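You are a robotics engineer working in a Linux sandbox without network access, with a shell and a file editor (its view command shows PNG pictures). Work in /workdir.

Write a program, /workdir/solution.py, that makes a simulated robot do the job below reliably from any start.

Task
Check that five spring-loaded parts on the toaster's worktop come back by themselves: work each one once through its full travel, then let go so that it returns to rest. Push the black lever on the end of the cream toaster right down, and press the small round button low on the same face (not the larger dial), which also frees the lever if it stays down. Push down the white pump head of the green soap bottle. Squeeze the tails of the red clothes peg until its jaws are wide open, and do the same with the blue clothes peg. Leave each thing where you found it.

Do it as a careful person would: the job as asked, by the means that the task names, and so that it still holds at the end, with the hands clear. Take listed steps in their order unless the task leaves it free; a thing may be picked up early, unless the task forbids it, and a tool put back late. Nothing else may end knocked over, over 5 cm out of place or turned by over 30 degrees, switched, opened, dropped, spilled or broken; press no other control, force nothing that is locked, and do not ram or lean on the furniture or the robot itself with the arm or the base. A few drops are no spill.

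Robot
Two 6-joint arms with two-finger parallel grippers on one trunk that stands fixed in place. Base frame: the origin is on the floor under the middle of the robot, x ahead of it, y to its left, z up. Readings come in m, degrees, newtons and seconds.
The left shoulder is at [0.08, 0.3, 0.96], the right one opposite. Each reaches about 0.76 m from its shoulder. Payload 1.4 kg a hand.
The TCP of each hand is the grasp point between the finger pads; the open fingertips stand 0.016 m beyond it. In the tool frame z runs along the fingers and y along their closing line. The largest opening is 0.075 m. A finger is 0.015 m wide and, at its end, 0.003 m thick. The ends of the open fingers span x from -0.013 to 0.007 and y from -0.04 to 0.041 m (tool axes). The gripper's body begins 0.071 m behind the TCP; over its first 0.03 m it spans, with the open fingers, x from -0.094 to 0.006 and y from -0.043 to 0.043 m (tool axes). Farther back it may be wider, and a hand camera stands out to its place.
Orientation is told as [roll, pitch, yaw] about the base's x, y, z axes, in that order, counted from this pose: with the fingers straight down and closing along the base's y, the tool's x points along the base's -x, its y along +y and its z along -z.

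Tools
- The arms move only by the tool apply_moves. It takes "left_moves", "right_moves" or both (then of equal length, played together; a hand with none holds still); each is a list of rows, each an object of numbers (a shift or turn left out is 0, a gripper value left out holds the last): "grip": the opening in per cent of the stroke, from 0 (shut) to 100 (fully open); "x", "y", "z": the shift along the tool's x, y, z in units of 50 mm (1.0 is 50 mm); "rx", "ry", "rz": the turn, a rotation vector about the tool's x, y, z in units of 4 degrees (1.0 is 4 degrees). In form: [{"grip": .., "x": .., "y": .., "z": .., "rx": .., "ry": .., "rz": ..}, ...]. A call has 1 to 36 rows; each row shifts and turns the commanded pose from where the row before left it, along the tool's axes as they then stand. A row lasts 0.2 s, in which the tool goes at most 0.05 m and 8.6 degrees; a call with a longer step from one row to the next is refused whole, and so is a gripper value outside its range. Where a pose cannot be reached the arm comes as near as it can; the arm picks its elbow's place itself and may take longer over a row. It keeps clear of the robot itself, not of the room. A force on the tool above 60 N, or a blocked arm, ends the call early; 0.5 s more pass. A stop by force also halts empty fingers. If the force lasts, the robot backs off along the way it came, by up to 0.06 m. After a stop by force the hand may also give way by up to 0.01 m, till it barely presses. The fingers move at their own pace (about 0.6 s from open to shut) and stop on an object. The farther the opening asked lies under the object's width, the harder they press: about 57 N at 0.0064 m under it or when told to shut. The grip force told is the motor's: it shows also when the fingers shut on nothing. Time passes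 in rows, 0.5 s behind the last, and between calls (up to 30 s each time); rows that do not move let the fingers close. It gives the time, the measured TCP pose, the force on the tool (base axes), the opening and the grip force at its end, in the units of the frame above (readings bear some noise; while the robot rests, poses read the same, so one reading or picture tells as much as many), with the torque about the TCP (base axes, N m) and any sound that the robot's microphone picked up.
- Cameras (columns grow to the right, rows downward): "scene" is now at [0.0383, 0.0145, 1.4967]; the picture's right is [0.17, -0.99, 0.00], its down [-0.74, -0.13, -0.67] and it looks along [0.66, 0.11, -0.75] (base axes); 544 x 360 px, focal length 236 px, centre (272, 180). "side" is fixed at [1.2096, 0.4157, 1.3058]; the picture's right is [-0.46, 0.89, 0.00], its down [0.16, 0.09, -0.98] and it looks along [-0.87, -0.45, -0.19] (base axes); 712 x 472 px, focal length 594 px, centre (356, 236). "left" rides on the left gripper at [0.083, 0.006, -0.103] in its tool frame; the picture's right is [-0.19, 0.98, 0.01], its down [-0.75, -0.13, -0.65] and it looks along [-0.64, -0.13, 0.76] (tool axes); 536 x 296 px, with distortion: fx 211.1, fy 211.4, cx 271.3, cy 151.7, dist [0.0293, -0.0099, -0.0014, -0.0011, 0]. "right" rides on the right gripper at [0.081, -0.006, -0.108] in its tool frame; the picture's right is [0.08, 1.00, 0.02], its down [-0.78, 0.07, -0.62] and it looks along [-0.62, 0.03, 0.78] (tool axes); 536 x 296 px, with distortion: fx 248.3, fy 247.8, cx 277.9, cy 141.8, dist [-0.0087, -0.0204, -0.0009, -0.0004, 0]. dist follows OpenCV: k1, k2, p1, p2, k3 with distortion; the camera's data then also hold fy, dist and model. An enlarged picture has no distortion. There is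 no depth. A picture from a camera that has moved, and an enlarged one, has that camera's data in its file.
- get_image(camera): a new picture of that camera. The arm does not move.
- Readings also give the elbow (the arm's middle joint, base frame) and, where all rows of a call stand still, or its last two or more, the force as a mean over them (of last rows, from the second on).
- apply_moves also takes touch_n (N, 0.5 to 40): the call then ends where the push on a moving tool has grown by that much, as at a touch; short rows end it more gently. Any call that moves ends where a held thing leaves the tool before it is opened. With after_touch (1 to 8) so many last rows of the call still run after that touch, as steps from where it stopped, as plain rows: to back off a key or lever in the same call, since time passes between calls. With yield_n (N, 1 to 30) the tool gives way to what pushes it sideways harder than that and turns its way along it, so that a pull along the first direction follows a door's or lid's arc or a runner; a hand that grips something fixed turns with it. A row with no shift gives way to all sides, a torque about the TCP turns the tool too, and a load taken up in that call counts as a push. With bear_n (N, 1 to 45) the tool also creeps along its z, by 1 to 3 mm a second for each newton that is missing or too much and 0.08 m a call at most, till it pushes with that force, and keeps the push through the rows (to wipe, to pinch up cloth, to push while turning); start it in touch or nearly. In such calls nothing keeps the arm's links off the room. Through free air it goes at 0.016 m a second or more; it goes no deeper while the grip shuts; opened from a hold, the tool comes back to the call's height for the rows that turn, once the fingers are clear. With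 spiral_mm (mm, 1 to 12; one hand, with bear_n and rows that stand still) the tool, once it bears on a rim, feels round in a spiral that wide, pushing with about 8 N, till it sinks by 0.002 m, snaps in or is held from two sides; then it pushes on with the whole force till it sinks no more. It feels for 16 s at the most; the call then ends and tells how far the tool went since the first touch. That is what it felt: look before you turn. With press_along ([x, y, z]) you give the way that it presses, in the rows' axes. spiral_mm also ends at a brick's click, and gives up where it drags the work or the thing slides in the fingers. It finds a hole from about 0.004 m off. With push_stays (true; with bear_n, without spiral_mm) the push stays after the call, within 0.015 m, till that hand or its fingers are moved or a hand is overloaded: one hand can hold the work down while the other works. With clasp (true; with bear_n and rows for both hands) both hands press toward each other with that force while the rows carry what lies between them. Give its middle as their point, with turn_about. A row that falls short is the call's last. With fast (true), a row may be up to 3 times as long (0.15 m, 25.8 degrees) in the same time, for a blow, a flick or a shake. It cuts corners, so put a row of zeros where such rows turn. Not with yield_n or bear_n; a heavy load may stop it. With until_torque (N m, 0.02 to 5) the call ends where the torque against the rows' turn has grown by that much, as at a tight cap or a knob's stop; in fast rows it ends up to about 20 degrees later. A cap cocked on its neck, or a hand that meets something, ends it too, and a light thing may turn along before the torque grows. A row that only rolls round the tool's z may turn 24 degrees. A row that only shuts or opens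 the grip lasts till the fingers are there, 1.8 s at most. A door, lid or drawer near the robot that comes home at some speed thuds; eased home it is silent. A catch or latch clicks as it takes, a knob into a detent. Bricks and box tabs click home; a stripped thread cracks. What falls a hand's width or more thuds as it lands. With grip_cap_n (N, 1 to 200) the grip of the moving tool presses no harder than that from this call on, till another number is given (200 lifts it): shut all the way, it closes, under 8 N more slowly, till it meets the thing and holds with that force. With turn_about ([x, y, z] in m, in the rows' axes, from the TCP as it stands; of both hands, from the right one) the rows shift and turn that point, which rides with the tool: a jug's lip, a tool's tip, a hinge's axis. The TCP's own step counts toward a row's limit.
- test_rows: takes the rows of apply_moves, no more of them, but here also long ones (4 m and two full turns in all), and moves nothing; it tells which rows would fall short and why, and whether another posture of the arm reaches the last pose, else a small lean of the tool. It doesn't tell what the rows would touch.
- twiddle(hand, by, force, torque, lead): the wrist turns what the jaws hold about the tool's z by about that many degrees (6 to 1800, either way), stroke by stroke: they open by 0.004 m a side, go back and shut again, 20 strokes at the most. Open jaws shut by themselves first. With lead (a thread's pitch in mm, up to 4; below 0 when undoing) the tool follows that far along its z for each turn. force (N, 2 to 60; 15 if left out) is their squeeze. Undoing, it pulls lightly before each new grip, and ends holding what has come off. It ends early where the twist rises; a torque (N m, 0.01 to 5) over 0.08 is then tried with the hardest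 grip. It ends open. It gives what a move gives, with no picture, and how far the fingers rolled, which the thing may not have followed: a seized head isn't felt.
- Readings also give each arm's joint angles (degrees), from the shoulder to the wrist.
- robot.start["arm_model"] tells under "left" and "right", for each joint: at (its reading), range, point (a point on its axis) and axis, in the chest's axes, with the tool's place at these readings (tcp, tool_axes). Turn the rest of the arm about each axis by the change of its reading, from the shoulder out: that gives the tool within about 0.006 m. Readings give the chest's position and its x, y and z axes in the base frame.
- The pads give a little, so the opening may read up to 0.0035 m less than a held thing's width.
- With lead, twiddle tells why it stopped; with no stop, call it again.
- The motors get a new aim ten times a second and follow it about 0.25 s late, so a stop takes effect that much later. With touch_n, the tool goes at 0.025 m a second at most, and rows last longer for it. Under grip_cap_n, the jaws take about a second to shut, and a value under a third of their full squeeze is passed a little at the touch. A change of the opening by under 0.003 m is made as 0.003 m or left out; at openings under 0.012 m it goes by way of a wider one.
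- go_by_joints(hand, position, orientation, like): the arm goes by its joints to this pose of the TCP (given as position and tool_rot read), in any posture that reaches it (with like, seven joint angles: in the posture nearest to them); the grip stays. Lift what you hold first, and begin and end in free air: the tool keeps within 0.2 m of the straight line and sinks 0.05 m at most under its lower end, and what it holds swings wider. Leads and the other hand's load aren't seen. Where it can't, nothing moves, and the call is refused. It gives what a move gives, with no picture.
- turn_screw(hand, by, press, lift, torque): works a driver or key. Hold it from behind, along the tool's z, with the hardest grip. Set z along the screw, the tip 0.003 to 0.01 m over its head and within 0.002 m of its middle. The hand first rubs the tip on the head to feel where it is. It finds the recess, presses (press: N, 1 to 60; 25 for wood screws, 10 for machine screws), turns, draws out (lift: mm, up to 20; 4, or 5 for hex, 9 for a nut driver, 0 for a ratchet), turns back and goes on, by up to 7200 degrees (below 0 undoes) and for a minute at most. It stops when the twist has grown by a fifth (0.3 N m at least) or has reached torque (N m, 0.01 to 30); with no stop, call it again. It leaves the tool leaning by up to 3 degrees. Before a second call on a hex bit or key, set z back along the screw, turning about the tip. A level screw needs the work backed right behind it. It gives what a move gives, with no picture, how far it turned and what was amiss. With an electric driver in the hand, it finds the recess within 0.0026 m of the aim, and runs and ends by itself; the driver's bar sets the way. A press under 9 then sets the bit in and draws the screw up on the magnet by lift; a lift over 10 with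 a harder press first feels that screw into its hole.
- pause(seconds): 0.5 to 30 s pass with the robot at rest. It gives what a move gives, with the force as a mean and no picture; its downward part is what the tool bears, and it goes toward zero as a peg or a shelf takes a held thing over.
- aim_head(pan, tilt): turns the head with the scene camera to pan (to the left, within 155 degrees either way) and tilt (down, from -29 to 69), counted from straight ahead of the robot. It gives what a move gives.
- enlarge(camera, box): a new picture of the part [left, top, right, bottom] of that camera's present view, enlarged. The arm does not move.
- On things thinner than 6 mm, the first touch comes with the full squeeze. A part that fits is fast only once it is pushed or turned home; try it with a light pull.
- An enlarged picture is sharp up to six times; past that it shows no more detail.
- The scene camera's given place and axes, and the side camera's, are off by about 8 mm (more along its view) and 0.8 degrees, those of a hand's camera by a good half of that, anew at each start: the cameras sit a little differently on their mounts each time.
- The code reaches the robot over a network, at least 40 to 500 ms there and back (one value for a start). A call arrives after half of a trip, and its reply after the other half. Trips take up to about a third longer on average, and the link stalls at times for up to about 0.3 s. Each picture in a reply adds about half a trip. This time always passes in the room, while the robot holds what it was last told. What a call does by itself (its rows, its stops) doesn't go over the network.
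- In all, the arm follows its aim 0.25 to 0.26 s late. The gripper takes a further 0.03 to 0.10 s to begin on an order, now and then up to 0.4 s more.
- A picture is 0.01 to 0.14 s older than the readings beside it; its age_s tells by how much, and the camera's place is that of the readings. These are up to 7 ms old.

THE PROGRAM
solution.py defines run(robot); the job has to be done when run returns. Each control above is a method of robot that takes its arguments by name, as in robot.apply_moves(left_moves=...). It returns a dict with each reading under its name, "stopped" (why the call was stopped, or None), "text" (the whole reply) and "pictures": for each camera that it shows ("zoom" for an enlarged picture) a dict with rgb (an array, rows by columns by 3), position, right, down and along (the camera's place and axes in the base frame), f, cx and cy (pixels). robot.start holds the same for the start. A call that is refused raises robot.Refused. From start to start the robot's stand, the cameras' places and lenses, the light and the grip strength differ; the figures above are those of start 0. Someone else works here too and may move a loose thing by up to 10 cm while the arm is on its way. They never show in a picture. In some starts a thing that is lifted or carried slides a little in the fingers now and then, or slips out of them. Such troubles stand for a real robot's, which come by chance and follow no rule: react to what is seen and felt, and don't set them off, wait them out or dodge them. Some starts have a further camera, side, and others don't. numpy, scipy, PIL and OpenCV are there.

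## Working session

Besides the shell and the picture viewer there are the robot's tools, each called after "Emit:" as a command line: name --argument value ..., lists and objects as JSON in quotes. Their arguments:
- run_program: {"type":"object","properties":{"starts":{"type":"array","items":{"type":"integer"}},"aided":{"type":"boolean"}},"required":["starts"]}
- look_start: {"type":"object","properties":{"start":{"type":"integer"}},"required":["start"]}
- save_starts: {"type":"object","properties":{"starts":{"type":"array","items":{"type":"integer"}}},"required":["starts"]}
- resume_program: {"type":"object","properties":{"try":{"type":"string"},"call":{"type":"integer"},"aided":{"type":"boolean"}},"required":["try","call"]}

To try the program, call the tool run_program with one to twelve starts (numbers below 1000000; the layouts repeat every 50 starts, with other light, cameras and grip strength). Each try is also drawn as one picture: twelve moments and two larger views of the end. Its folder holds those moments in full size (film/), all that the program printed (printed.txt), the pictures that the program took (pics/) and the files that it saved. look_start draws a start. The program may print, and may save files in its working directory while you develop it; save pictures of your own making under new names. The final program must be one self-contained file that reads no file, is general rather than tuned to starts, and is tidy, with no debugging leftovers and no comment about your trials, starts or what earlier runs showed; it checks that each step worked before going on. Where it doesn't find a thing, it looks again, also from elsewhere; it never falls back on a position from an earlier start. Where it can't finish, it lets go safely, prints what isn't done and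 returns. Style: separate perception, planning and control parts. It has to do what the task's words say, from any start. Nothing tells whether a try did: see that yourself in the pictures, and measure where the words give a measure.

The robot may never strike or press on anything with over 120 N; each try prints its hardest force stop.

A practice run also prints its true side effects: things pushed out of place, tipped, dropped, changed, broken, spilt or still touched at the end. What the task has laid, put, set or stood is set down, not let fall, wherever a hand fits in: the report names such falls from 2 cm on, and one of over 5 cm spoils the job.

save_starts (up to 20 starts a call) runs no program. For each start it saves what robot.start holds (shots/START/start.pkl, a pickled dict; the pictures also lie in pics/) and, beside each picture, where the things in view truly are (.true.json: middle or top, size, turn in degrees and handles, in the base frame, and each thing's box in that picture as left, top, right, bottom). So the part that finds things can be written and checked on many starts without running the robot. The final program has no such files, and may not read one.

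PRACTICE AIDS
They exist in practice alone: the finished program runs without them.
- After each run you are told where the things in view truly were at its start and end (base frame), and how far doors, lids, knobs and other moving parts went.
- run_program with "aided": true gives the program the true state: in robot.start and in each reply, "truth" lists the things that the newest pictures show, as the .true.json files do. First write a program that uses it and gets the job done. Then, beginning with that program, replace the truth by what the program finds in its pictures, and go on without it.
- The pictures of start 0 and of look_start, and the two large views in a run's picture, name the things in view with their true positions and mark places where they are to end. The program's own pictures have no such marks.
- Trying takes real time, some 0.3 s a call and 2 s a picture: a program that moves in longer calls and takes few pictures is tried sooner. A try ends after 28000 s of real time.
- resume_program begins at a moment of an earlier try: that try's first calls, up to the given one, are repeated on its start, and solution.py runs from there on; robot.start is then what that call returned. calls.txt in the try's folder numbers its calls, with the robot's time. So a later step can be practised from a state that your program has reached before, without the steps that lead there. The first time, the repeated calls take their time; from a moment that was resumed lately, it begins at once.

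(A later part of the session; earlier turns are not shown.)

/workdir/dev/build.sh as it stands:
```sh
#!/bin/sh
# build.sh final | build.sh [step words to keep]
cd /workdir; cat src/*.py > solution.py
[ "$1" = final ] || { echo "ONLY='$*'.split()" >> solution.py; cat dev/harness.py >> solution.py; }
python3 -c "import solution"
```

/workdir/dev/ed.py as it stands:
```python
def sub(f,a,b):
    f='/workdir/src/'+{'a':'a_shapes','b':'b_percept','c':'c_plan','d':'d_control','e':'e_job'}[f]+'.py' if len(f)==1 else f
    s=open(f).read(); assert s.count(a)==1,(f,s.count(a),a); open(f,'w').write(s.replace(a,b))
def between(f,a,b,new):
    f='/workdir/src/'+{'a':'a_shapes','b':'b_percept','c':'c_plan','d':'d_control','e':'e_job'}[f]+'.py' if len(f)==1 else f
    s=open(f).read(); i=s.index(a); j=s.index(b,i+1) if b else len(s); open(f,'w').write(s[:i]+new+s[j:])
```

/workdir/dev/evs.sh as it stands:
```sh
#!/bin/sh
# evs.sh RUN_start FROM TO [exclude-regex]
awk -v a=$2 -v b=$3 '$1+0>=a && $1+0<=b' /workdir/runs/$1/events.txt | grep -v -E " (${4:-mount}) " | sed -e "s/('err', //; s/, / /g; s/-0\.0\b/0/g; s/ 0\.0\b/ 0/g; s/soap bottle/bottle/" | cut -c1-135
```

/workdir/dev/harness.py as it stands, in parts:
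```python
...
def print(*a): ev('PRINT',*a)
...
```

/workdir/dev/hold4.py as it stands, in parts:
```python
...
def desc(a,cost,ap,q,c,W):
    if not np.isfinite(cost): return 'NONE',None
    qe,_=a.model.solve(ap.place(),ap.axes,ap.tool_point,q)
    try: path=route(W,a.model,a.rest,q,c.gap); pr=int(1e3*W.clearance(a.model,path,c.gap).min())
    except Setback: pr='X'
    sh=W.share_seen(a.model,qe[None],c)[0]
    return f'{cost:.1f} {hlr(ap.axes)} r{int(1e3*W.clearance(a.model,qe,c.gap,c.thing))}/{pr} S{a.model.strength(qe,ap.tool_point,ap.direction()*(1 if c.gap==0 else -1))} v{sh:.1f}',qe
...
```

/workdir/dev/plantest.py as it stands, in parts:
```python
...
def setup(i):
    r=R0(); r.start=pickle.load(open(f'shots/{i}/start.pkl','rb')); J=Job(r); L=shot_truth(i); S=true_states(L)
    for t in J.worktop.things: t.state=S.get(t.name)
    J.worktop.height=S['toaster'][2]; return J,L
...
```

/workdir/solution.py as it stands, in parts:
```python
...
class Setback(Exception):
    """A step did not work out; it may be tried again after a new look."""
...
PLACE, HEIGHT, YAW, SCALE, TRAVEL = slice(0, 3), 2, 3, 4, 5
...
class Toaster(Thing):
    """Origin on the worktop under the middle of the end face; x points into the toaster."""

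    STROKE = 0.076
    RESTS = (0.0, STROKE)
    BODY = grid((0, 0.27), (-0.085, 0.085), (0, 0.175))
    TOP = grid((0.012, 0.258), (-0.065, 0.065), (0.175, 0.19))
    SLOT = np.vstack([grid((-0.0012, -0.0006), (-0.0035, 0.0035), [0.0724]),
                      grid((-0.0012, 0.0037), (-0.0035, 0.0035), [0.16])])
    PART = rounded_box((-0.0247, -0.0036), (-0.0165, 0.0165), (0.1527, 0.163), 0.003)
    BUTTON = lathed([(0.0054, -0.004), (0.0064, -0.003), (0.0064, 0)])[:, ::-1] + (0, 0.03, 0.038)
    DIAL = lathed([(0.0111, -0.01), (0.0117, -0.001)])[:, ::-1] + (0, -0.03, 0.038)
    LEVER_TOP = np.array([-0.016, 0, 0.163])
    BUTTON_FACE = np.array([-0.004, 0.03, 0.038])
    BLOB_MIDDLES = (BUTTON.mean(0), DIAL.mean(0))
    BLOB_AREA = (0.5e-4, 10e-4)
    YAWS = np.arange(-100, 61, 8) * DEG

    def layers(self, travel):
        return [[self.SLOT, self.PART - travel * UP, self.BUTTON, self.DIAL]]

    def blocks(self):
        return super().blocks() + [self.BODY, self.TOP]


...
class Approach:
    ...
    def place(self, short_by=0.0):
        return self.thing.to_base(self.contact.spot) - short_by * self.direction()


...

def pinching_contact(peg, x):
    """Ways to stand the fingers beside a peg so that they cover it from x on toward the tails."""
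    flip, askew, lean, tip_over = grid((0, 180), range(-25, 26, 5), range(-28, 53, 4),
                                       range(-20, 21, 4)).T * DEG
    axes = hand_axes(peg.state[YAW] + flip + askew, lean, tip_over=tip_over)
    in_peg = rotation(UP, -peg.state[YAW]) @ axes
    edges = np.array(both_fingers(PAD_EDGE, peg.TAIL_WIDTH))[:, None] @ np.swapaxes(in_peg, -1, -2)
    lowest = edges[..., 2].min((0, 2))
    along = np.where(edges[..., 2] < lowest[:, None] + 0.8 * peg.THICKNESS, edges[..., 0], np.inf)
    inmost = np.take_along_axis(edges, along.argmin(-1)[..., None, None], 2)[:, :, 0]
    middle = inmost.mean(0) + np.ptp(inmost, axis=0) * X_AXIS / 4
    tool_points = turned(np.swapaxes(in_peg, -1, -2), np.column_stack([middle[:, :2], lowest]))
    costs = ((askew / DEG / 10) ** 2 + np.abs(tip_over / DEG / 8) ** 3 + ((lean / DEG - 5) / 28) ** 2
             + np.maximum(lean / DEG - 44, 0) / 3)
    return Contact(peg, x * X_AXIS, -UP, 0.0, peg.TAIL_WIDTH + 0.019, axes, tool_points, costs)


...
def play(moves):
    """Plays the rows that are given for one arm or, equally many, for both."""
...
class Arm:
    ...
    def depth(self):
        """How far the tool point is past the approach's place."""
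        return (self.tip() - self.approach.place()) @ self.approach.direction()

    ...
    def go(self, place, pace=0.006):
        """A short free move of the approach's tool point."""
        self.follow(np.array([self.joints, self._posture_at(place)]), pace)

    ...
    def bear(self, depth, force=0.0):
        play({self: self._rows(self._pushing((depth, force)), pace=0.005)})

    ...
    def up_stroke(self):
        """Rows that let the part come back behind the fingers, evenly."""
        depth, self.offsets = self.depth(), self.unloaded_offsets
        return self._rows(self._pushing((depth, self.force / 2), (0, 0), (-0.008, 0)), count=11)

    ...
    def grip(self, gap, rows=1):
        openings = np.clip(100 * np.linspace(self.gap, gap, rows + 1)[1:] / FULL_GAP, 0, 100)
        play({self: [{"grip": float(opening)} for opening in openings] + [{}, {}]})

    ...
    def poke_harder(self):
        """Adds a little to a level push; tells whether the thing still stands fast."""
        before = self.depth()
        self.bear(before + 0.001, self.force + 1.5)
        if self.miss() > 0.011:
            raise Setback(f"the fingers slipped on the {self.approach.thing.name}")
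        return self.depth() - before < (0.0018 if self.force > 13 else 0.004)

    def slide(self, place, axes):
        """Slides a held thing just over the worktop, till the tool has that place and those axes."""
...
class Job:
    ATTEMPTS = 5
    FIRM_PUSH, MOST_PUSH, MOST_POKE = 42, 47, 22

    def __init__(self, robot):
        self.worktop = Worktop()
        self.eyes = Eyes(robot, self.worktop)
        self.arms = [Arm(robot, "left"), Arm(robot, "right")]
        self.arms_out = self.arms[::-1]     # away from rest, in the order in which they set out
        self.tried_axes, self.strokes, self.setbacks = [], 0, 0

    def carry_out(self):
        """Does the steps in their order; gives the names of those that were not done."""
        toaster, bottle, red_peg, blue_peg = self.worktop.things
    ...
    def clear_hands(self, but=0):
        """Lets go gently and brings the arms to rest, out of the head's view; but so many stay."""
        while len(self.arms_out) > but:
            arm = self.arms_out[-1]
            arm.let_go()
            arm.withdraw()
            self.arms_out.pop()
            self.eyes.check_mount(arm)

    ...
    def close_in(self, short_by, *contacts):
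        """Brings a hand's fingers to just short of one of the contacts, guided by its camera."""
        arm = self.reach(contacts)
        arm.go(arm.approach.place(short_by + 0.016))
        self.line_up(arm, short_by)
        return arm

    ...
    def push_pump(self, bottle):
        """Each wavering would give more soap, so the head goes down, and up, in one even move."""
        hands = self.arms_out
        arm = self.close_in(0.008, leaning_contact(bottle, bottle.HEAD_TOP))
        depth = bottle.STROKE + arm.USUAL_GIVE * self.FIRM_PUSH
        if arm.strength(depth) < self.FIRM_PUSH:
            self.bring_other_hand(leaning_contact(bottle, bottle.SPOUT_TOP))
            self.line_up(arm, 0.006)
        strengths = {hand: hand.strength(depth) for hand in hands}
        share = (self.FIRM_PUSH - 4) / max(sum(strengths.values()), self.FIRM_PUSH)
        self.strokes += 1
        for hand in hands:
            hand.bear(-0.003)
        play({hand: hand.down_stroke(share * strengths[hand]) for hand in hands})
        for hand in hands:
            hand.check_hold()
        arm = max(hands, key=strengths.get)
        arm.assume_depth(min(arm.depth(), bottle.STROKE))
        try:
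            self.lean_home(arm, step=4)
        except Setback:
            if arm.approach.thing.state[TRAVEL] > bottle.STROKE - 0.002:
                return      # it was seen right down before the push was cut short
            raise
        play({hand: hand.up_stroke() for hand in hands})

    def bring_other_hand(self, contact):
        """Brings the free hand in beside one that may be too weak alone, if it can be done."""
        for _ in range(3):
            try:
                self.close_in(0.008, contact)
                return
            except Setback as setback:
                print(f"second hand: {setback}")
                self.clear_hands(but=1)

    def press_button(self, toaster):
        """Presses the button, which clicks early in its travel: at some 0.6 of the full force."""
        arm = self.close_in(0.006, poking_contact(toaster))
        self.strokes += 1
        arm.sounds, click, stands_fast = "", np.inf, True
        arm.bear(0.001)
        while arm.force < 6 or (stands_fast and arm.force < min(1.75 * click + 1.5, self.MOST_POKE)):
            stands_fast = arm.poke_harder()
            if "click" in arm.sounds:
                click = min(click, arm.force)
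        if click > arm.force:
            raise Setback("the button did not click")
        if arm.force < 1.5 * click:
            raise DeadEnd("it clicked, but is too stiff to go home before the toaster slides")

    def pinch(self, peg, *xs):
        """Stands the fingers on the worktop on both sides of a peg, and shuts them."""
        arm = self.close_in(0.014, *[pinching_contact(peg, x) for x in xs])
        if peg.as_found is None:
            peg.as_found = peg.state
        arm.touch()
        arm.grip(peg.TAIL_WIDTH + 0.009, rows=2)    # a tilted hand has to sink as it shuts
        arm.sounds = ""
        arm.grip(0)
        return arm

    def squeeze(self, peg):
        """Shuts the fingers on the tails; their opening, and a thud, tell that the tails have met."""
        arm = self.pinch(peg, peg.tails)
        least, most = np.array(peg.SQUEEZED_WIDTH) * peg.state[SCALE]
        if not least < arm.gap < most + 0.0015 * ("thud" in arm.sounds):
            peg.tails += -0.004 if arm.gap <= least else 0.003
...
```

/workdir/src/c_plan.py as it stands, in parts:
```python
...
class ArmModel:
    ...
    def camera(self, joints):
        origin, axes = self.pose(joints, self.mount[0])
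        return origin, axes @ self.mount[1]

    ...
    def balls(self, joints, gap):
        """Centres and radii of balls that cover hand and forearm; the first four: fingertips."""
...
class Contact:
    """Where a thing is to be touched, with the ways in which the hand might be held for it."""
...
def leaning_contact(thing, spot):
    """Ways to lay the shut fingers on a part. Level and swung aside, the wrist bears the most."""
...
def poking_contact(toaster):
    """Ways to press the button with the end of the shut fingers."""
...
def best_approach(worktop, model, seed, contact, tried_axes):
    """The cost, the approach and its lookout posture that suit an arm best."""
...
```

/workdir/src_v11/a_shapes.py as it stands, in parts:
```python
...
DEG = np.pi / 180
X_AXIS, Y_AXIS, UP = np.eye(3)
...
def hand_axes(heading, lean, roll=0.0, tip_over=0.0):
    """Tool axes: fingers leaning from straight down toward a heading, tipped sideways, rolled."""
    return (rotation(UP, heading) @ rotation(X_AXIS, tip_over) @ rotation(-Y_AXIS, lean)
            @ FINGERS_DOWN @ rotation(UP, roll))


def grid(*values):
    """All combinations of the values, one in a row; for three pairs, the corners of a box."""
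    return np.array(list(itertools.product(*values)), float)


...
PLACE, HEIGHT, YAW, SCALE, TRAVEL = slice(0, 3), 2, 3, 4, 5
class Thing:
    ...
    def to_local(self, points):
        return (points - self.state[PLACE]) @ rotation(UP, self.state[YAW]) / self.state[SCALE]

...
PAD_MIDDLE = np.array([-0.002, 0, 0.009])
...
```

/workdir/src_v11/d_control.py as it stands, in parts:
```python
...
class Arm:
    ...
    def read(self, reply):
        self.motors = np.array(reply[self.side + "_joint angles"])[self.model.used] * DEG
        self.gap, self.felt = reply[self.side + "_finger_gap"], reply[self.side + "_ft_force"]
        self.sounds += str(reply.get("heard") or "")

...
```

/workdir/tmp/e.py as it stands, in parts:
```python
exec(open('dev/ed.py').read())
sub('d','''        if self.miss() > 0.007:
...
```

```bash
cd /workdir && cat > dev/hold5.py <<'E'
exec(open('/workdir/dev/hold4.py').read().split("for i in map")[0])
def side(toaster,sg):
    heading, lean, roll = grid(range(0, 101, 4), (74,82,90), (-90, 90)).T * DEG
    axes = hand_axes(toaster.state[YAW]+sg*heading, lean, roll)
    return Contact(toaster, np.array([-0.017,-0.005*sg,0.158]), X_AXIS, 0.0, 0.03, axes, np.tile(PAD_MIDDLE,(len(axes),1)), (lean/DEG-90)**2/64+(100-heading/DEG)/8)
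def top(toaster):
    lean, roll,tip = grid(range(0, 91, 5), (0, 180),range(-20,21,5)).T * DEG
    axes = hand_axes(toaster.state[YAW]+0*lean, lean, roll,tip)
    return Contact(toaster, np.array([-0.016,0,0.158]), X_AXIS, 0.0, 0.055, axes, np.tile(PAD_MIDDLE,(len(axes),1)), lean/DEG/4+(tip/DEG/10)**2)
def weigh(toaster,sg):
    c=leaning_contact(toaster,toaster.LEVER_TOP); z=c.axes[:,:,2]
    c.stroke=0.001
    c.costs=c.costs+np.arccos(-z[:,2])/DEG/3-sg*(np.arctan2(z[:,1],z[:,0])-toaster.state[YAW])/DEG/5
    return c
if __name__=='__main__':
  for i in map(int,sys.argv[1:]):
    J,L=setup(i); W=J.worktop; T=W.toaster; l,r=J.arms
    for nm,a1,c1,a2,c2 in(('Rside Lpoke',r,side(T,1),l,poking_contact(T)),('Rtop Lpoke',r,top(T),l,poking_contact(T)),('Rweigh Lpoke',r,weigh(T,1),l,poking_contact(T)),('Lweigh Rpoke',l,weigh(T,-1),r,poking_contact(T))):
        W.busy_arm=None
        d1,qe=desc(a1,*best_approach(W,a1.model,a1.rest,c1,[]),c1,W); d2=''
        if qe is not None:
            W.busy_arm=a1.model.balls(qe,c1.gap)
            d2,_=desc(a2,*best_approach(W,a2.model,a2.rest,c2,[]),c2,W)
        print(i,int(T.state[YAW]/DEG),nm,d1,'|',d2,flush=True)
E
python3 dev/hold5.py 3 34 27 12 10 5 2>&1 | sort -k3,4 -s
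```

```text
3 -50 Lweigh Rpoke 40.7 [-76  62  90] r26/53 S17 v0.9 | 4.5 [-30  75 -90] r15/33 S48 v0.5
34 -43 Lweigh Rpoke 39.6 [-68  58  90] r27/53 S17 v0.9 | 1.7 [-30  75 -75] r21/41 S48 v0.8
27 -47 Lweigh Rpoke 43.6 [-84  74  90] r20/52 S16 v0.9 | 7.9 [ 20  75 -75] r15/33 S30 v0.6
12 -41 Lweigh Rpoke 37.2 [-76  74 -90] r16/53 S26 v0.8 | 3.6 [ 20  75 -75] r19/38 S31 v0.6
10 -38 Lweigh Rpoke 32.7 [-72  66 -90] r21/53 S27 v0.8 | 2.4 [ 20  75 -75] r21/42 S32 v0.8
5 -51 Lweigh Rpoke 49.7 [-76  82  90] r22/58 S15 v0.9 | 14.0 [ 20  75 -90] r7/29 S28 v0.5
3 -50 Rside Lpoke 3.9 [ 26  90 -90] r20/61 S29 v1.0 | 9.8 [-30  70 -90] r23/40 S48 v0.7
34 -43 Rside Lpoke 3.7 [ 33  90 -90] r20/53 S28 v1.0 | 8.7 [-40  65 -75] r31/53 S44 v0.7
27 -47 Rside Lpoke 4.6 [ 29  90 -90] r20/64 S29 v0.9 | 11.4 [-30  65 -60] r27/36 S40 v0.8
12 -41 Rside Lpoke 4.0 [ 35  90 -90] r20/50 S28 v1.0 | 8.6 [-40  65 -60] r27/46 S43 v0.7
10 -38 Rside Lpoke 3.7 [ 38  90 -90] r20/52 S28 v1.0 | 7.9 [-20  65 -75] r30/42 S41 v0.6
5 -51 Rside Lpoke 4.2 [ 25  90 -90] r20/46 S28 v1.0 | 9.7 [-30  75 -75] r21/38 S48 v0.8
3 -50 Rtop Lpoke 8.3 [  13   22 -116] r20/61 S13 v1.0 | 8.8 [-30  70 -75] r20/49 S48 v0.9
34 -43 Rtop Lpoke 10.9 [   0   28 -133] r27/50 S18 v1.0 | 9.3 [-60  75  75] r20/47 S48 v0.6
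27 -47 Rtop Lpoke 10.1 [  -4   28 -133] r27/62 S26 v1.0 | 12.4 [-50  70 -75] r20/37 S48 v0.7
12 -41 Rtop Lpoke 18.6 [ -25   53 -155] r28/55 S46 v0.8 | 18.6 [-40  80 -90] r9/34 S48 v0.4
10 -38 Rtop Lpoke 21.3 [ -27   62 -157] r29/54 S48 v0.7 | 33.4 [-10  80  90] r7/X S44 v0.5
5 -51 Rtop Lpoke 25.1 [ -46   76 -159] r29/51 S48 v0.7 | NONE
3 -50 Rweigh Lpoke 25.8 [ 36  54 -90] r15/53 S19 v0.9 | 8.5 [-30  70 -75] r29/49 S48 v0.9
34 -43 Rweigh Lpoke 26.6 [ 44  54 -90] r14/53 S18 v0.9 | 8.1 [-20  70 -75] r26/49 S46 v0.7
27 -47 Rweigh Lpoke 25.8 [ 40  54 -90] r14/53 S19 v0.9 | 10.5 [-30  65 -60] r29/49 S40 v0.8
12 -41 Rweigh Lpoke 26.6 [ 48  54 -90] r13/53 S18 v0.9 | 8.2 [-30  65 -60] r20/48 S41 v0.6
10 -38 Rweigh Lpoke 26.6 [ 48  54 -90] r15/52 S18 v0.9 | 6.6 [-20  65 -60] r29/48 S38 v0.8
5 -51 Rweigh Lpoke 26.6 [ 36  54 -90] r14/53 S18 v0.9 | 8.2 [-20  75 -75] r21/49 S48 v0.9
```

```bash
cd /workdir && cat > dev/hold6.py <<'E'
exec(open('/workdir/dev/hold5.py').read().split("if __name__")[0])
for i in map(int,sys.argv[1:]):
  J,L=setup(i); W=J.worktop; T=W.toaster; l,r=J.arms
  for roll in(-90,90):
   for h in (32,40,48,56,64,76):
    for lean in (90,):
     axes=hand_axes(T.state[YAW]+np.array([h])*DEG,np.array([lean])*DEG,np.array([roll])*DEG)
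     c1=Contact(T,np.array([-0.017,-0.008,0.158]),X_AXIS,0.0,0.03,axes,PAD_MIDDLE[None],np.zeros(1)); W.busy_arm=None
     d1,qe=desc(r,*best_approach(W,r.model,r.rest,c1,[]),c1,W); d2=cam=''
     if qe is not None:
        cam=T.to_local(r.model.camera(qe)[0])
        W.busy_arm=r.model.balls(qe,0.01); c2=poking_contact(T)
        d2,_=desc(l,*best_approach(W,l.model,l.rest,c2,[]),c2,W)
     print(i,roll,h,d1,cam,'|',d2,flush=True)
E
python3 dev/hold6.py 3 27 10
```

```text
3 -90 32 0.4 [-18  90 -90] r27/53 S48 v1.0 [-0.071 -0.139  0.171] | NONE
3 -90 40 0.4 [-10  90 -90] r27/53 S47 v1.0 [-0.052 -0.145  0.171] | 26.5 [-40  80 -90] r9/14 S48 v0.8
3 -90 48 0.4 [ -2  90 -90] r27/52 S40 v1.0 [-0.033 -0.149  0.171] | 21.6 [-40  75 -75] r13/X S48 v0.8
3 -90 56 0.4 [  6  90 -90] r27/52 S36 v1.0 [-0.013 -0.15   0.171] | 18.9 [-40  65 -60] r17/8 S42 v0.8
3 -90 64 0.4 [ 14  90 -90] r28/51 S32 v1.0 [ 0.007 -0.148  0.171] | 12.5 [-30  70 -90] r20/28 S48 v0.7
3 -90 76 0.8 [ 26  90 -90] r20/61 S29 v1.0 [ 0.035 -0.14   0.171] | 9.8 [-30  70 -90] r22/40 S48 v0.7
3 90 32 0.4 [-18  90  90] r25/52 S34 v1.0 [-0.158  0.001  0.145] | 29.7 [-50  55 -45] r12/8 S34 v0.4
3 90 40 1.3 [-10  90  90] r16/52 S31 v1.0 [-0.158 -0.019  0.145] | 21.9 [-40  65 -75] r11/X S44 v0.8
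3 90 48 4.3 [-2 90 90] r7/54 S29 v1.0 [-0.155 -0.038  0.145] | 13.3 [-40  65 -60] r20/X S42 v0.8
3 90 56 NONE  | 
3 90 64 NONE  | 
3 90 76 NONE  | 
27 -90 32 0.4 [-15  90 -90] r27/51 S48 v0.9 [-0.069 -0.139  0.163] | 21.4 [-50  70 -75] r14/X S48 v0.7
27 -90 40 0.4 [ -7  90 -90] r27/52 S46 v0.9 [-0.05  -0.145  0.163] | 19.7 [-50  70 -75] r20/X S48 v0.7
27 -90 48 0.4 [  1  90 -90] r27/53 S40 v0.9 [-0.031 -0.149  0.163] | 16.9 [-50  70 -75] r20/14 S48 v0.7
27 -90 56 0.5 [  9  90 -90] r27/53 S35 v0.9 [-0.011 -0.149  0.163] | 14.0 [-40  65 -75] r26/32 S45 v0.6
27 -90 64 0.7 [ 17  90 -90] r28/53 S32 v0.9 [ 0.008 -0.147  0.163] | 12.0 [-30  70 -75] r20/44 S48 v0.7
27 -90 76 1.1 [ 29  90 -90] r20/50 S29 v0.9 [ 0.037 -0.139  0.163] | 11.1 [-40  65 -60] r27/46 S43 v0.8
27 90 32 0.4 [-15  90  90] r25/56 S34 v1.0 [-0.158  0.003  0.153] | 14.9 [-50  70 -75] r20/X S48 v0.7
27 90 40 1.3 [-7 90 90] r16/56 S31 v1.0 [-0.158 -0.017  0.153] | 13.9 [-50  65 -60] r26/X S44 v0.8
27 90 48 4.3 [ 1 90 90] r7/52 S29 v1.0 [-0.155 -0.036  0.153] | 12.7 [-40  65 -60] r27/22 S43 v0.8
27 90 56 NONE  | 
27 90 64 NONE  | 
27 90 76 NONE  | 
10 -90 32 0.4 [ -6  90 -90] r27/51 S47 v1.0 [-0.068 -0.146  0.172] | 25.3 [-40  80 -75] r7/X S48 v0.8
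10 -90 40 0.4 [  2  90 -90] r27/52 S43 v1.0 [-0.049 -0.152  0.172] | 18.9 [-30  80 -75] r12/25 S48 v0.8
10 -90 48 0.4 [ 10  90 -90] r27/52 S38 v1.0 [-0.028 -0.155  0.172] | 12.8 [-30  75 -75] r20/24 S48 v0.7
10 -90 56 0.4 [ 18  90 -90] r27/52 S34 v1.0 [-0.008 -0.155  0.172] | 10.5 [-30  75 -75] r20/29 S48 v0.7
10 -90 64 0.4 [ 26  90 -90] r28/52 S31 v1.0 [ 0.013 -0.153  0.172] | 8.8 [-30  70 -75] r29/34 S48 v0.7
10 -90 76 0.7 [ 38  90 -90] r20/53 S28 v1.0 [ 0.042 -0.143  0.172] | 7.9 [-20  65 -75] r29/42 S41 v0.6
10 90 32 0.4 [-6 90 90] r25/54 S33 v1.0 [-0.164  0.007  0.144] | 19.1 [-40  55 -75] r16/X S36 v0.6
10 90 40 1.3 [ 2 90 90] r16/55 S30 v1.0 [-0.165 -0.014  0.144] | 12.7 [-40  60 -60] r21/X S38 v0.7
10 90 48 4.3 [10 90 90] r7/52 S28 v1.0 [-0.162 -0.035  0.144] | 8.8 [-30  65 -60] r28/X S41 v0.8
10 90 56 NONE  | 
10 90 64 NONE  | 
10 90 76 NONE  | 
```

```bash
cd /workdir && cat > dev/lev2.py <<'E'
import glob,re,sys,ast
for n in sys.argv[1:]:
  for f in sorted(glob.glob(f'runs/{n}/events.txt')):
    L=open(f).read().split('\n'); out={}
    for l in L:
        if 'DID' in l: break
        m=re.match(r'\s*(\d+) bear ([\d.]+) rel (\[.*?\]) F (\[.*?\]) (\[.*?\]) (\[.*?\])',l)
        if m: out[float(m[2])]=ast.literal_eval(m[5])[0]
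    b=[l for l in L if 'DID press_button' in l]
    mv=[k for k,v in out.items() if v and v>0.003]; dn=[k for k,v in out.items() if v and v>0.07]
    if mv: print(f[5:-11],'lever starts',min(mv),'down',min(dn) if dn else None,'button end',b and re.search(r"', ([\d.]+)",b[0])[1])
E
python3 dev/lev2.py '0[3-6]*_start3' '0[4-6]*_start12' '06*_start34' '051*' '072*' '076*'
```

```text
035_start3 lever starts 2.0 down 4.0 button end 18.0
041_start3 lever starts 4.0 down 4.0 button end []
051_start50 lever starts 12.0 down 29.3 button end 12.0
051_start54 lever starts 12.0 down 32.2 button end 6.0
051_start57 lever starts 12.0 down 32.2 button end 6.0
051_start60 lever starts 12.0 down 29.3 button end 7.5
072_start80 lever starts 6.0 down 12.0 button end 6.0
072_start81 lever starts 14.0 down 32.2 button end 7.5
072_start82 lever starts 12.0 down 29.3 button end 7.5
072_start83 lever starts 4.0 down 6.0 button end 6.0
072_start84 lever starts 12.0 down 29.3 button end 6.0
072_start85 lever starts 4.0 down 10.0 button end 10.5
072_start86 lever starts 4.0 down 8.0 button end 15.0
072_start87 lever starts 6.0 down 16.0 button end 6.0
072_start88 lever starts 8.0 down 18.0 button end 7.5
072_start89 lever starts 12.0 down 24.2 button end 7.5
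072_start90 lever starts 6.0 down 10.0 button end 10.5
072_start91 lever starts 10.0 down 26.6 button end 12.0
076_start89 lever starts 10.0 down 24.2 button end 7.5
076_start92 lever starts 4.0 down 10.0 button end 7.5
076_start93 lever starts 12.0 down 26.6 button end 6.0
076_start94 lever starts 8.0 down 18.0 button end 7.5
076_start95 lever starts 4.0 down 8.0 button end 7.5
076_start96 lever starts 10.0 down 22.0 button end 6.0
076_start97 lever starts 4.0 down 6.0 button end 7.5
076_start98 lever starts 14.0 down 32.2 button end 7.5
076_start99 lever starts 12.0 down 29.3 button end 7.5
```

```bash
cd /workdir && diff -r src src_v11 && python3 - <<'E'
exec(open('dev/ed.py').read())
sub('a','''    LEVER_TOP = np.array([-0.016, 0, 0.163])
''','''    LEVER_TOP, LEVER_MIDDLE = np.array([(-0.016, 0, 0.163), (-0.017, 0, 0.158)])
''')
sub('c','''def pinching_contact(''','''def holding_contact(toaster):
    """Ways to bring level fingers over and under the lever, with the toaster's face in view."""
    aside = np.arange(8, 33, 4) * DEG
    axes = hand_axes(toaster.state[YAW] + aside, 90 * DEG, -90 * DEG)
    return Contact(toaster, toaster.LEVER_MIDDLE, X_AXIS, 0.0, 0.035, axes,
                   np.tile(PAD_MIDDLE, (len(axes), 1)), -aside)


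def pinching_contact(''')
sub('e','''        while len(self.arms_out) > but:
''','''        if all(arm.force for arm in self.arms):
            play({arm: arm.up_stroke() for arm in self.arms})
        while len(self.arms_out) > but:
''')
between('e','''            if arm.approach.thing.state[TRAVEL] > bottle.STROKE''','''    def bring_other_hand''','''            if arm.approach.thing.state[TRAVEL] < bottle.STROKE - 0.002:
                raise       # the push was cut short before the head was seen right down

''')
between('e','    def press_button','    def pinch','''    def press_button(self, toaster):
        """Presses the button, which clicks early in its travel: at some 0.6 of the full force."""
        holder = self.hold_toaster(toaster) if self.stiff_button else None
        arm = self.close_in(0.006, poking_contact(toaster))
        self.strokes += 1
        arm.sounds, home, stands_fast = "", np.inf, True
        arm.bear(0.001)
        while arm.force < 6 or (stands_fast and arm.force < min(home + 1.5, self.MOST_POKE)):
            if holder:
                holder.bear(holder.depth(), -0.55 * arm.force)
            stands_fast = arm.poke_harder()
            if "click" in arm.sounds:
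                home = min(home, 1.75 * arm.force)
                stands_fast &= bool(holder) or home < self.FREE_POKE
        if np.isinf(home):
            raise Setback("the button did not click")
        if arm.force < home:
            self.stiff_button = True
            raise Setback("it clicked, but the toaster would slide before it is home")

    def hold_toaster(self, toaster):
        """Takes the toaster by its lever, with the hand swung aside to leave room at the button."""
        arm = self.close_in(0.02, holding_contact(toaster))
        approach = arm.approach
        arm.slide(approach.place(0.02),
                  hand_axes(approach.thing.state[YAW] + 70 * DEG, 90 * DEG, -90 * DEG))
        arm.go(approach.place())
        arm.grip(0)
        return arm

''')
sub('e','FIRM_PUSH, MOST_PUSH, MOST_POKE = 42, 47, 22','FIRM_PUSH, MOST_PUSH, FREE_POKE, MOST_POKE = 42, 47, 15, 30')
sub('e','''        self.tried_axes, self.strokes, self.setbacks = [], 0, 0

''','''        self.tried_axes, self.strokes, self.setbacks = [], 0, 0
        self.stiff_button = False

''')
E
cat > dev/x9.py <<'E'

_ji2=Job.__init__
def _init2(s,robot):
    _ji2(s,robot); s.stiff_button=True; s.ATTEMPTS=2; Toaster.MOST_STROKES=1
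Job.__init__=_init2
E
sh dev/build.sh button; cat dev/x9.py >> solution.py
```

```text
(no output)
```

Emit:
run_program --starts '[536427,34,3]' --aided true

```text
start 536427: the program ran to its end; ended at 131 s after 71 calls; force stops 0; side effects: none; picture: runs/080_start536427/film.png
truly, at the start (base frame, m): toaster lever middle [0.649, -0.265, 1.04], slid to -0.0 (shut 0.0, open 0.076); washing-up liquid pump head middle [0.543, 0.09, 1.077], slid to -0.0 (shut 0.0, open 0.016); seventh clothes peg jaw middle [0.573, -0.03, 0.918], turned to -0.0 degrees (shut 0.0, open 16.0); ninth clothes peg jaw middle [0.489, -0.082, 0.918], turned to -0.0 degrees (shut 0.0, open 16.0); toaster browning dial middle [0.553, -0.206, 0.951], turned to 100.0 degrees (shut 0.0, open 250.0); washing-up liquid pump middle [0.56, 0.096, 0.981], turned -68.0 degrees; clothes peg middle [0.493, -0.074, 0.918], turned 71.0 degrees; clothes peg middle [0.577, -0.021, 0.918], turned 72.0 degrees; toaster middle [0.67, -0.288, 1.008], turned -137.0 degrees; saucepan middle [0.8, 0.169, 0.962], turned -93.0 degrees; saucepan lid middle [0.805, 0.252, 1.029], turned -93.0 degrees
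truly, at the end (base frame, m): toaster lever middle [0.649, -0.266, 1.04], slid to -0.0 (shut 0.0, open 0.076); toaster cancel button middle [0.599, -0.168, 0.951], slid to -0.0 (shut 0.0, open 0.002); washing-up liquid pump head middle [0.543, 0.09, 1.077], slid to -0.0 (shut 0.0, open 0.016); seventh clothes peg jaw middle [0.573, -0.03, 0.918], turned to -0.0 degrees (shut 0.0, open 16.0); ninth clothes peg jaw middle [0.489, -0.082, 0.918], turned to -0.0 degrees (shut 0.0, open 16.0); toaster browning dial middle [0.552, -0.206, 0.951], turned to 100.0 degrees (shut 0.0, open 250.0); toaster middle [0.67, -0.289, 1.008], turned -137.0 degrees; washing-up liquid pump middle [0.56, 0.096, 0.981], turned -68.0 degrees; clothes peg middle [0.493, -0.074, 0.918], turned 71.0 degrees; hood isolator switch middle [0.689, -0.514, 1.209], turned to 0.0 degrees (shut 0.0, open 50.0); fridge isolator switch middle [0.719, -0.487, 1.209], turned to 0.0 degrees (shut 0.0, open 50.0); clothes peg middle [0.577, -0.021, 0.918], turned 72.0 degrees; oven isolator switch middle [0.748, -0.459, 1.209], turned to 0.0 degrees (shut 0.0, open 50.0)
truly, parts that move: toaster lever slides from 0 (shut) to 76 (open) mm: -0 at the start, -0 to -0 on the way, -0 at the end; washing-up liquid pump head slides from 0 (shut) to 16 (open) mm: -0 at the start, -0 to -0 on the way, -0 at the end; seventh clothes peg jaw turns from 0 (shut) to 16 (open) degrees: -0 at the start, -0 to -0 on the way, -0 at the end; ninth clothes peg jaw turns from 0 (shut) to 16 (open) degrees: -0 at the start, -0 to -0 on the way, -0 at the end; toaster browning dial turns from 0 (shut) to 250 (open) degrees: 100 at the start, 100 to 100 on the way, 100 at the end; hood isolator switch turns from 0 (shut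) to 50 (open) degrees: 0 at the start, 0 to 0 on the way, 0 at the end; fridge isolator switch turns from 0 (shut) to 50 (open) degrees: 0 at the start, 0 to 0 on the way, 0 at the end; oven isolator switch turns from 0 (shut) to 50 (open) degrees: 0 at the start, 0 to 0 on the way, 0 at the end

start 34: the program ran to its end; ended at 119 s after 77 calls; force stops 0; side effects: none; picture: runs/080_start34/film.png
truly, at the start (base frame, m): toaster lever middle [0.658, -0.193, 1.028], slid to -0.0 (shut 0.0, open 0.076); toaster cancel button middle [0.601, -0.099, 0.94], slid to -0.0 (shut 0.0, open 0.002); washing-up liquid pump head middle [0.572, 0.196, 1.066], slid to -0.0 (shut 0.0, open 0.016); seventh clothes peg jaw middle [0.572, 0.014, 0.907], turned to -0.0 degrees (shut 0.0, open 16.0); ninth clothes peg jaw middle [0.437, -0.099, 0.907], turned to -0.0 degrees (shut 0.0, open 16.0); clothes peg middle [0.442, -0.091, 0.907], turned 67.0 degrees; washing-up liquid pump middle [0.589, 0.202, 0.97], turned -71.0 degrees; toaster browning dial middle [0.557, -0.14, 0.94], turned to 100.0 degrees (shut 0.0, open 250.0); toaster middle [0.68, -0.214, 0.997], turned -133.0 degrees; clothes peg middle [0.581, 0.019, 0.907], turned 34.0 degrees; saucepan middle [0.757, 0.253, 0.951], turned -100.0 degrees; saucepan lid middle [0.773, 0.335, 1.017], turned -100.0 degrees
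truly, at the end (base frame, m): toaster lever middle [0.657, -0.194, 1.028], slid to -0.0 (shut 0.0, open 0.076); toaster cancel button middle [0.601, -0.1, 0.94], slid to -0.0 (shut 0.0, open 0.002); washing-up liquid pump head middle [0.572, 0.196, 1.066], slid to -0.0 (shut 0.0, open 0.016); seventh clothes peg jaw middle [0.572, 0.014, 0.907], turned to -0.0 degrees (shut 0.0, open 16.0); ninth clothes peg jaw middle [0.437, -0.099, 0.907], turned to -0.0 degrees (shut 0.0, open 16.0); washing-up liquid pump middle [0.589, 0.202, 0.97], turned -71.0 degrees; clothes peg middle [0.442, -0.091, 0.907], turned 67.0 degrees; toaster browning dial middle [0.557, -0.141, 0.94], turned to 100.0 degrees (shut 0.0, open 250.0); toaster middle [0.68, -0.215, 0.997], turned -133.0 degrees; hood isolator switch middle [0.715, -0.438, 1.198], turned to 0.0 degrees (shut 0.0, open 50.0); fridge isolator switch middle [0.742, -0.409, 1.198], turned to 0.0 degrees (shut 0.0, open 50.0); clothes peg middle [0.581, 0.019, 0.907], turned 34.0 degrees; saucepan lid middle [0.773, 0.335, 1.017], turned -100.0 degrees; saucepan middle [0.757, 0.253, 0.951], turned -100.0 degrees; oven isolator switch middle [0.769, -0.38, 1.198], turned to 0.0 degrees (shut 0.0, open 50.0)
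truly, parts that move: toaster lever slides from 0 (shut) to 76 (open) mm: -0 at the start, -0 to -0 on the way, -0 at the end; toaster cancel button slides from 0 (shut) to 2 (open) mm: -0 at the start, -0 to 2 on the way, -0 at the end; washing-up liquid pump head slides from 0 (shut) to 16 (open) mm: -0 at the start, -0 to -0 on the way, -0 at the end; seventh clothes peg jaw turns from 0 (shut) to 16 (open) degrees: -0 at the start, -0 to -0 on the way, -0 at the end; ninth clothes peg jaw turns from 0 (shut) to 16 (open) degrees: -0 at the start, -0 to -0 on the way, -0 at the end; toaster browning dial turns from 0 (shut) to 250 (open) degrees: 100 at the start, 100 to 100 on the way, 100 at the end; hood isolator switch turns from 0 (shut) to 50 (open) degrees: 0 at the start, 0 to 0 on the way, 0 at the end; fridge isolator switch turns from 0 (shut) to 50 (open) degrees: 0 at the start, 0 to 0 on the way, 0 at the end

start 3: the program ran to its end; ended at 131 s after 79 calls; force stops 0; side effects: none; picture: runs/080_start3/film.png
truly, at the start (base frame, m): toaster lever middle [0.611, -0.262, 1.041], slid to -0.0 (shut 0.0, open 0.076); washing-up liquid pump head middle [0.533, 0.039, 1.079], slid to -0.0 (shut 0.0, open 0.016); seventh clothes peg jaw middle [0.447, 0.02, 0.92], turned to -0.0 degrees (shut 0.0, open 16.0); ninth clothes peg jaw middle [0.431, -0.15, 0.92], turned to -0.0 degrees (shut 0.0, open 16.0); toaster browning dial middle [0.517, -0.198, 0.953], turned to 100.0 degrees (shut 0.0, open 250.0); clothes peg middle [0.436, -0.143, 0.92], turned 60.0 degrees; clothes peg middle [0.455, 0.017, 0.92], turned -11.0 degrees; toaster middle [0.631, -0.286, 1.01], turned -140.0 degrees; washing-up liquid pump middle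 [0.549, 0.048, 0.982], turned -61.0 degrees; saucepan middle [0.758, 0.255, 0.964], turned -158.0 degrees; hood isolator switch middle [0.64, -0.512, 1.211], turned to 0.0 degrees (shut 0.0, open 50.0); fridge isolator switch middle [0.671, -0.486, 1.211], turned to 0.0 degrees (shut 0.0, open 50.0)
truly, at the end (base frame, m): toaster lever middle [0.61, -0.262, 1.041], slid to -0.0 (shut 0.0, open 0.076); toaster cancel button middle [0.565, -0.162, 0.953], slid to -0.0 (shut 0.0, open 0.002); washing-up liquid pump head middle [0.533, 0.039, 1.079], slid to -0.0 (shut 0.0, open 0.016); seventh clothes peg jaw middle [0.447, 0.02, 0.92], turned to -0.0 degrees (shut 0.0, open 16.0); ninth clothes peg jaw middle [0.431, -0.15, 0.92], turned to -0.0 degrees (shut 0.0, open 16.0); toaster browning dial middle [0.517, -0.198, 0.953], turned to 100.0 degrees (shut 0.0, open 250.0); clothes peg middle [0.436, -0.143, 0.92], turned 60.0 degrees; toaster middle [0.63, -0.286, 1.01], turned -140.0 degrees; hood isolator switch middle [0.64, -0.512, 1.211], turned to 0.0 degrees (shut 0.0, open 50.0); washing-up liquid pump middle [0.549, 0.048, 0.982], turned -61.0 degrees; fridge isolator switch middle [0.671, -0.486, 1.211], turned to 0.0 degrees (shut 0.0, open 50.0); clothes peg middle [0.455, 0.017, 0.92], turned -11.0 degrees; oven isolator switch middle [0.701, -0.46, 1.211], turned to 0.0 degrees (shut 0.0, open 50.0); dishwasher isolator switch middle [0.732, -0.434, 1.211], turned to 0.0 degrees (shut 0.0, open 50.0)
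truly, parts that move: toaster lever slides from 0 (shut) to 76 (open) mm: -0 at the start, -0 to 2.4 on the way, -0 at the end; washing-up liquid pump head slides from 0 (shut) to 16 (open) mm: -0 at the start, -0 to -0 on the way, -0 at the end; seventh clothes peg jaw turns from 0 (shut) to 16 (open) degrees: -0 at the start, -0 to -0 on the way, -0 at the end; ninth clothes peg jaw turns from 0 (shut) to 16 (open) degrees: -0 at the start, -0 to -0 on the way, -0 at the end; toaster browning dial turns from 0 (shut) to 250 (open) degrees: 100 at the start, 100 to 100 on the way, 100 at the end; hood isolator switch turns from 0 (shut) to 50 (open) degrees: 0 at the start, 0 to 0 on the way, 0 at the end; fridge isolator switch turns from 0 (shut) to 50 (open) degrees: 0 at the start, 0 to 0 on the way, 0 at the end; oven isolator switch turns from 0 (shut) to 50 (open) degrees: 0 at the start, 0 to 0 on the way, 0 at the end
```

```bash
cd /workdir && sh dev/evs.sh 080_start34 14 80 "mount|head" | grep -v "bear -" ; for s in 536427 3; do echo; grep -E "plan|PRINT|HEARD|DID|grip|Traceback" runs/080_start$s/events.txt | cut -c1-150 | tail -11; grep " bear [0-9]" runs/080_start$s/events.txt | tail -6 | cut -c1-130; done
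```

```text
 15 plan toaster 11.3 [-18 90 -90] tipover -90 askew 0
 15 plan toaster -0.2 [-10 90 -90] tipover -90 askew 0
 16 grip right 0.035 0.1 rel None [0 0 0 0 0] None
 18 look toaster [0.95] [0.6 -2.5 1.3 0.9 0 0]) off [0 0.3 0.2 0.3 0.7 -3.6] rel [-68.2 -35.2 14.0] trav 0
 19 go right miss [-0.4 1.4 2.8] rel [-37.3 0.8 2.8]
 20 look toaster [0.95] [1.3 -4.7 0.6 1.0 0 0]) off [0.1 0.3 0.2 0.8 0.7 -3.3] rel [-40.0 2.7 2.1] trav 0
 21 go right miss [0.5 0.3 -0.6] rel [-19.8 0.5 -0.6]
 22 look toaster [0.95] [1.0 -4.7 0 1.0 0 0]) off [0.1 0.3 0.2 1.0 0.5 -3.1] rel [-19.8 1.0 -0.2] trav 0
 24 grip slide rel [-18.1 -0.8 0.8] tipover -90 askew 0 [0 0 0 0 0] [0 0 0 0]
 25 go right miss [1.0 1.0 -3.8] rel [0.1 1.4 -3.8]
 26 grip right 0.0106 59.9 rel [0.4 1.5 0.3] [0 0 0 0 0] [0 0 0 0]
 26 plan toaster 8.8 [-40 65 -75] tipover -61 askew -25
 27 grip left 0 43.4 rel None [0 0 0 0 0] None
 29 look toaster [0.76] [-5.4 -4.4 1.8 1.6 0 0]) off [-0.1 0.7 0.4 1.6 -0.4 -1.0] rel [-102.6 11.3 2.7] trav 0
 30 go left miss [-0.3 0.4 -0.2] rel [-22.5 0.1 -0.2]
 31 look toaster [0.83] [-9.0 0 0.3 1.3 0 0]) off [-0.1 0.7 0.3 2.2 0.6 -0.6] rel [-17.3 2.0 0] trav 0
 32 go left miss [1.1 0.6 0.8] rel [-5.6 1.2 0.8]
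 33 look toaster [0.82] [-9.2 0.4 -0.4 1.2 0 0]) off [-0.1 0.6 0.3 2.5 0.9 -0.5] rel [-5.6 1.9 1.0] trav 0
 34 bear 0 rel [-0.6 0.4 -1.6] F [-6.2 3.4 -0.5] [0 0 0 0 0] [0 0 0 0]
 35 bear 0 rel [0.0 1.3 1.7] F [3.2 2.7 -1.8] [0 0 0 0 0] [0 0 0 0]
 36 bear 1.5 rel [-0.2 0.8 0.3] F [0.0 0.2 2.0] [0 0 0 0 0] [0 0 0 0]
 38 bear 3.0 rel [0.0 1.2 0.7] F [-4.7 3.6 0.7] [0 0 0 0 0] [0 0 0 0]
 40 bear 4.5 rel [0.1 1.5 -0.5] F [-3.3 3.9 2.0] [0 0 0 0 0] [0 0 0 0]
 42 bear 6.0 rel [0.4 1.9 0.9] F [-8.9 8.2 0.8] [0 0.0001 0 0 0] [0 0 0 0]
 44 bear 7.5 rel [0.7 1.9 0.6] F [-11.7 9.3 0] [0 0.0003 0 0 0] [0 0 0 0]
 46 bear 9.0 rel [0.8 1.9 -0.1] F [-11.1 8.5 0.9] [0 0.0004 0 0 0] [0 0 0 0]
 48 bear 10.5 rel [1.4 1.4 1.6] F [-12.3 8.6 1.9] [0 0.0007 0 0 0] [0 0 0 0]
 50 HEARD/STOP click None
 50 bear 12.0 rel [1.4 1.7 -1.7] F [-13.5 10.7 0.6] [0 0.0009 0 0 0] [0 0 0 0]
 52 bear 13.5 rel [2.1 2.8 -0.3] F [-8.8 9.5 1.8] [0 0.0011 0 0 0] [0 0 0 0]
 54 bear 15.0 rel [2.2 2.8 -0.3] F [-15.0 12.5 0.7] [0 0.0011 0 0 0] [0 0 0 0]
 56 bear 16.5 rel [2.7 2.9 0.9] F [-14.7 12.5 0.2] [0 0.0015 0 0 0] [0 0 0 0]
 58 bear 18.0 rel [2.8 3.8 -1.5] F [-18.6 15.7 1.3] [0 0.0015 0 0 0] [0 0 0 0]
 60 bear 19.5 rel [3.4 3.9 -0.3] F [-18.9 15.4 0.1] [0 0.0017 0 0 0] [0 -1 0 0]
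 62 bear 21.0 rel [4.2 4.4 -1.7] F [-19.1 17.3 0.3] [0 0.0018 0 0 0] [2 0 0 -1]
 64 bear 22.5 rel [5.0 5.7 0.8] F [-19.2 17.6 -1.2] [0 0.002 0 0 0] [2 0 0 -1]
 64 DID press_button toaster [('l' 22.5 0 [5.0 5.7 0.8]) ('r' -11.6 0.0106 [-6.3 4.2 2.2])] [0 0.002 0 0 0]
 65 bear stroke left 0 rel [-9.2 1.5 -3.4] F [9.4 -5.6 -2.1] [0 0 0 0 0] [0 -1 0 0]
 65 bear stroke right 0 rel [-2.2 1.8 1.9] F [12.8 1.8 -2.4] [0 0 0 0 0] [0 -1 0 0]
 66 go left miss [-0.6 -0.4 -3.6] rel [-22.2 0.8 -7.0]
 70 grip right 0.0347 0 rel [-6.8 0.1 -2.5] [0 0 0 0 0] [0 -1 0 0]
 71 go right miss [0.7 -0.3 -1.5] rel [-21.3 0.4 -4.0]
 77 rest toaster True [0.97 0.58]
 77 PRINT All five parts came back.
 77 END t 116.9 cpu 10 moved [('toas' 1 0) ('soap' 0 0) ('red ' 0 0) ('blue' 0 0)]

 15 plan toaster 11.8 [-20, 90, -90] tipover -90 askew 0
 15 plan toaster -0.1 [-16, 90, -90] tipover -90 askew 0
 16 grip right 0.0349 0.1 rel None [-0.0, -0.0, -0.0, -0.0, -0.0] None
 24 grip slide rel [-20.6, 0.5, 4.0] tipover -90 askew 0 [-0.0, -0.0, -0.0, -0.0, -0.0] [0, 0, 0, 0]
 26 grip right 0.0104 58.8 rel [0.9, 0.5, 1.5] [-0.0, -0.0, -0.0, -0.0, -0.0] [0, 0, 0, 0]
 26 plan toaster 12.4 [-40, 65, -60] tipover -52 askew -26
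 27 grip left 0.0 43.5 rel None [-0.0, -0.0, -0.0, -0.0, -0.0] None
 46 HEARD/STOP click None
 58 DID press_button toaster [('l', 18.0, 0.0, [2.6, 3.0, 0.2]), ('r', -9.1, 0.0104, [-4.2, 2.5, 1.7])] [-0.0, 0.002, -0.0, -0.0, -0.0]
 64 grip right 0.0353 0.0 rel [-9.2, 0.1, 0.9] [-0.0, -0.0, -0.0, -0.0, -0.0] [0, -1, 0, 0]
 71 PRINT All five parts came back.
 48 bear 10.5 rel [0.7, 2.7, 0.2] F [-8.7, 9.9, 0.7] [-0.0, 0.0009, -0.0, -0.0, -0.0] [0, 0, 0, 0]
 50 bear 12.0 rel [1.3, 1.9, 1.4] F [-13.5, 13.2, 0.0] [-0.0, 0.0012, -0.0, -0.0, -0.0] [0, 0, 0, 0]
 52 bear 13.5 rel [1.8, 2.0, 2.4] F [-13.8, 13.6, -0.4] [-0.0, 0.0014, -0.0, -0.0, -0.0] [0, 0, 0, 0]
 54 bear 15.0 rel [2.0, 2.7, 0.5] F [-13.0, 12.5, 2.0] [-0.0, 0.0018, -0.0, -0.0, -0.0] [0, 0, 0, 0]
 56 bear 16.5 rel [2.5, 2.8, 0.5] F [-12.4, 13.2, 1.9] [-0.0, 0.0019, -0.0, -0.0, -0.0] [0, 0, 0, 0]
 58 bear 18.0 rel [2.6, 3.0, 0.2] F [-19.6, 19.6, -0.2] [-0.0, 0.002, -0.0, -0.0, -0.0] [0, -1, 0, 0]

 16 grip right 0.035 0.1 rel None [-0.0, -0.0, -0.0, -0.0, -0.0] None
 24 grip slide rel [-19.5, 0.9, 2.8] tipover -90 askew 0 [-0.0, -0.0, -0.0, -0.0, -0.0] [0, 0, 0, 0]
 26 grip right 0.0105 60.0 rel [1.3, 1.1, -0.3] [0.0024, -0.0, -0.0, -0.0, -0.0] [0, 0, 0, 0]
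 26 plan toaster 12.3 [-30, 70, -90] tipover -70 askew -19
 27 grip left 0.0 44.0 rel None [0.0021, -0.0, -0.0, -0.0, -0.0] None
 52 HEARD/STOP click None
 66 DID press_button toaster [('l', 0.0, 0.0, [5.0, -0.9, -0.4]), ('r', -12.4, 0.0105, [-5.1, 3.2, 3.6])] [-0.0, 0.0019, -0.0, -0.0, -0.0]
 66 PRINT toaster button: a move ended early: out of reach
 68 PRINT after the toaster button: the left arm is held back
 73 grip right 0.0353 0.1 rel [-61.4, 24.9, 1.3] [-0.0, -0.0, -0.0, -0.0, -0.0] [-1, 0, 0, 0]
 78 PRINT Not done: toaster button
 56 bear 16.5 rel [2.9, -1.6, -0.3] F [-11.1, 14.3, 1.8] [-0.0, 0.0013, -0.0, -0.0, -0.0] [0, 0, 0, 0]
 58 bear 18.0 rel [3.5, -1.1, 0.2] F [-16.1, 16.6, 1.2] [-0.0, 0.0015, -0.0, -0.0, -0.0] [0, 0, 0, 0]
 60 bear 19.5 rel [3.7, -1.1, 0.5] F [-14.2, 17.0, 1.3] [-0.0, 0.0016, -0.0, -0.0, -0.0] [0, 0, 0, 0]
 62 bear 21.0 rel [4.1, -1.0, 0.6] F [-17.3, 18.4, 1.5] [-0.0, 0.0018, -0.0, -0.0, -0.0] [0, 0, 0, 0]
 64 bear 22.5 rel [4.7, -0.9, 1.1] F [-19.7, 20.3, 0.0] [-0.0, 0.002, -0.0, -0.0, -0.0] [0, -1, 0, 0]
 66 bear 24.0 rel [5.0, -0.9, -0.4] F [-18.2, 21.3, 0.1] [-0.0, 0.0019, -0.0, -0.0, -0.0] [-1, -2, 0, 0]
```

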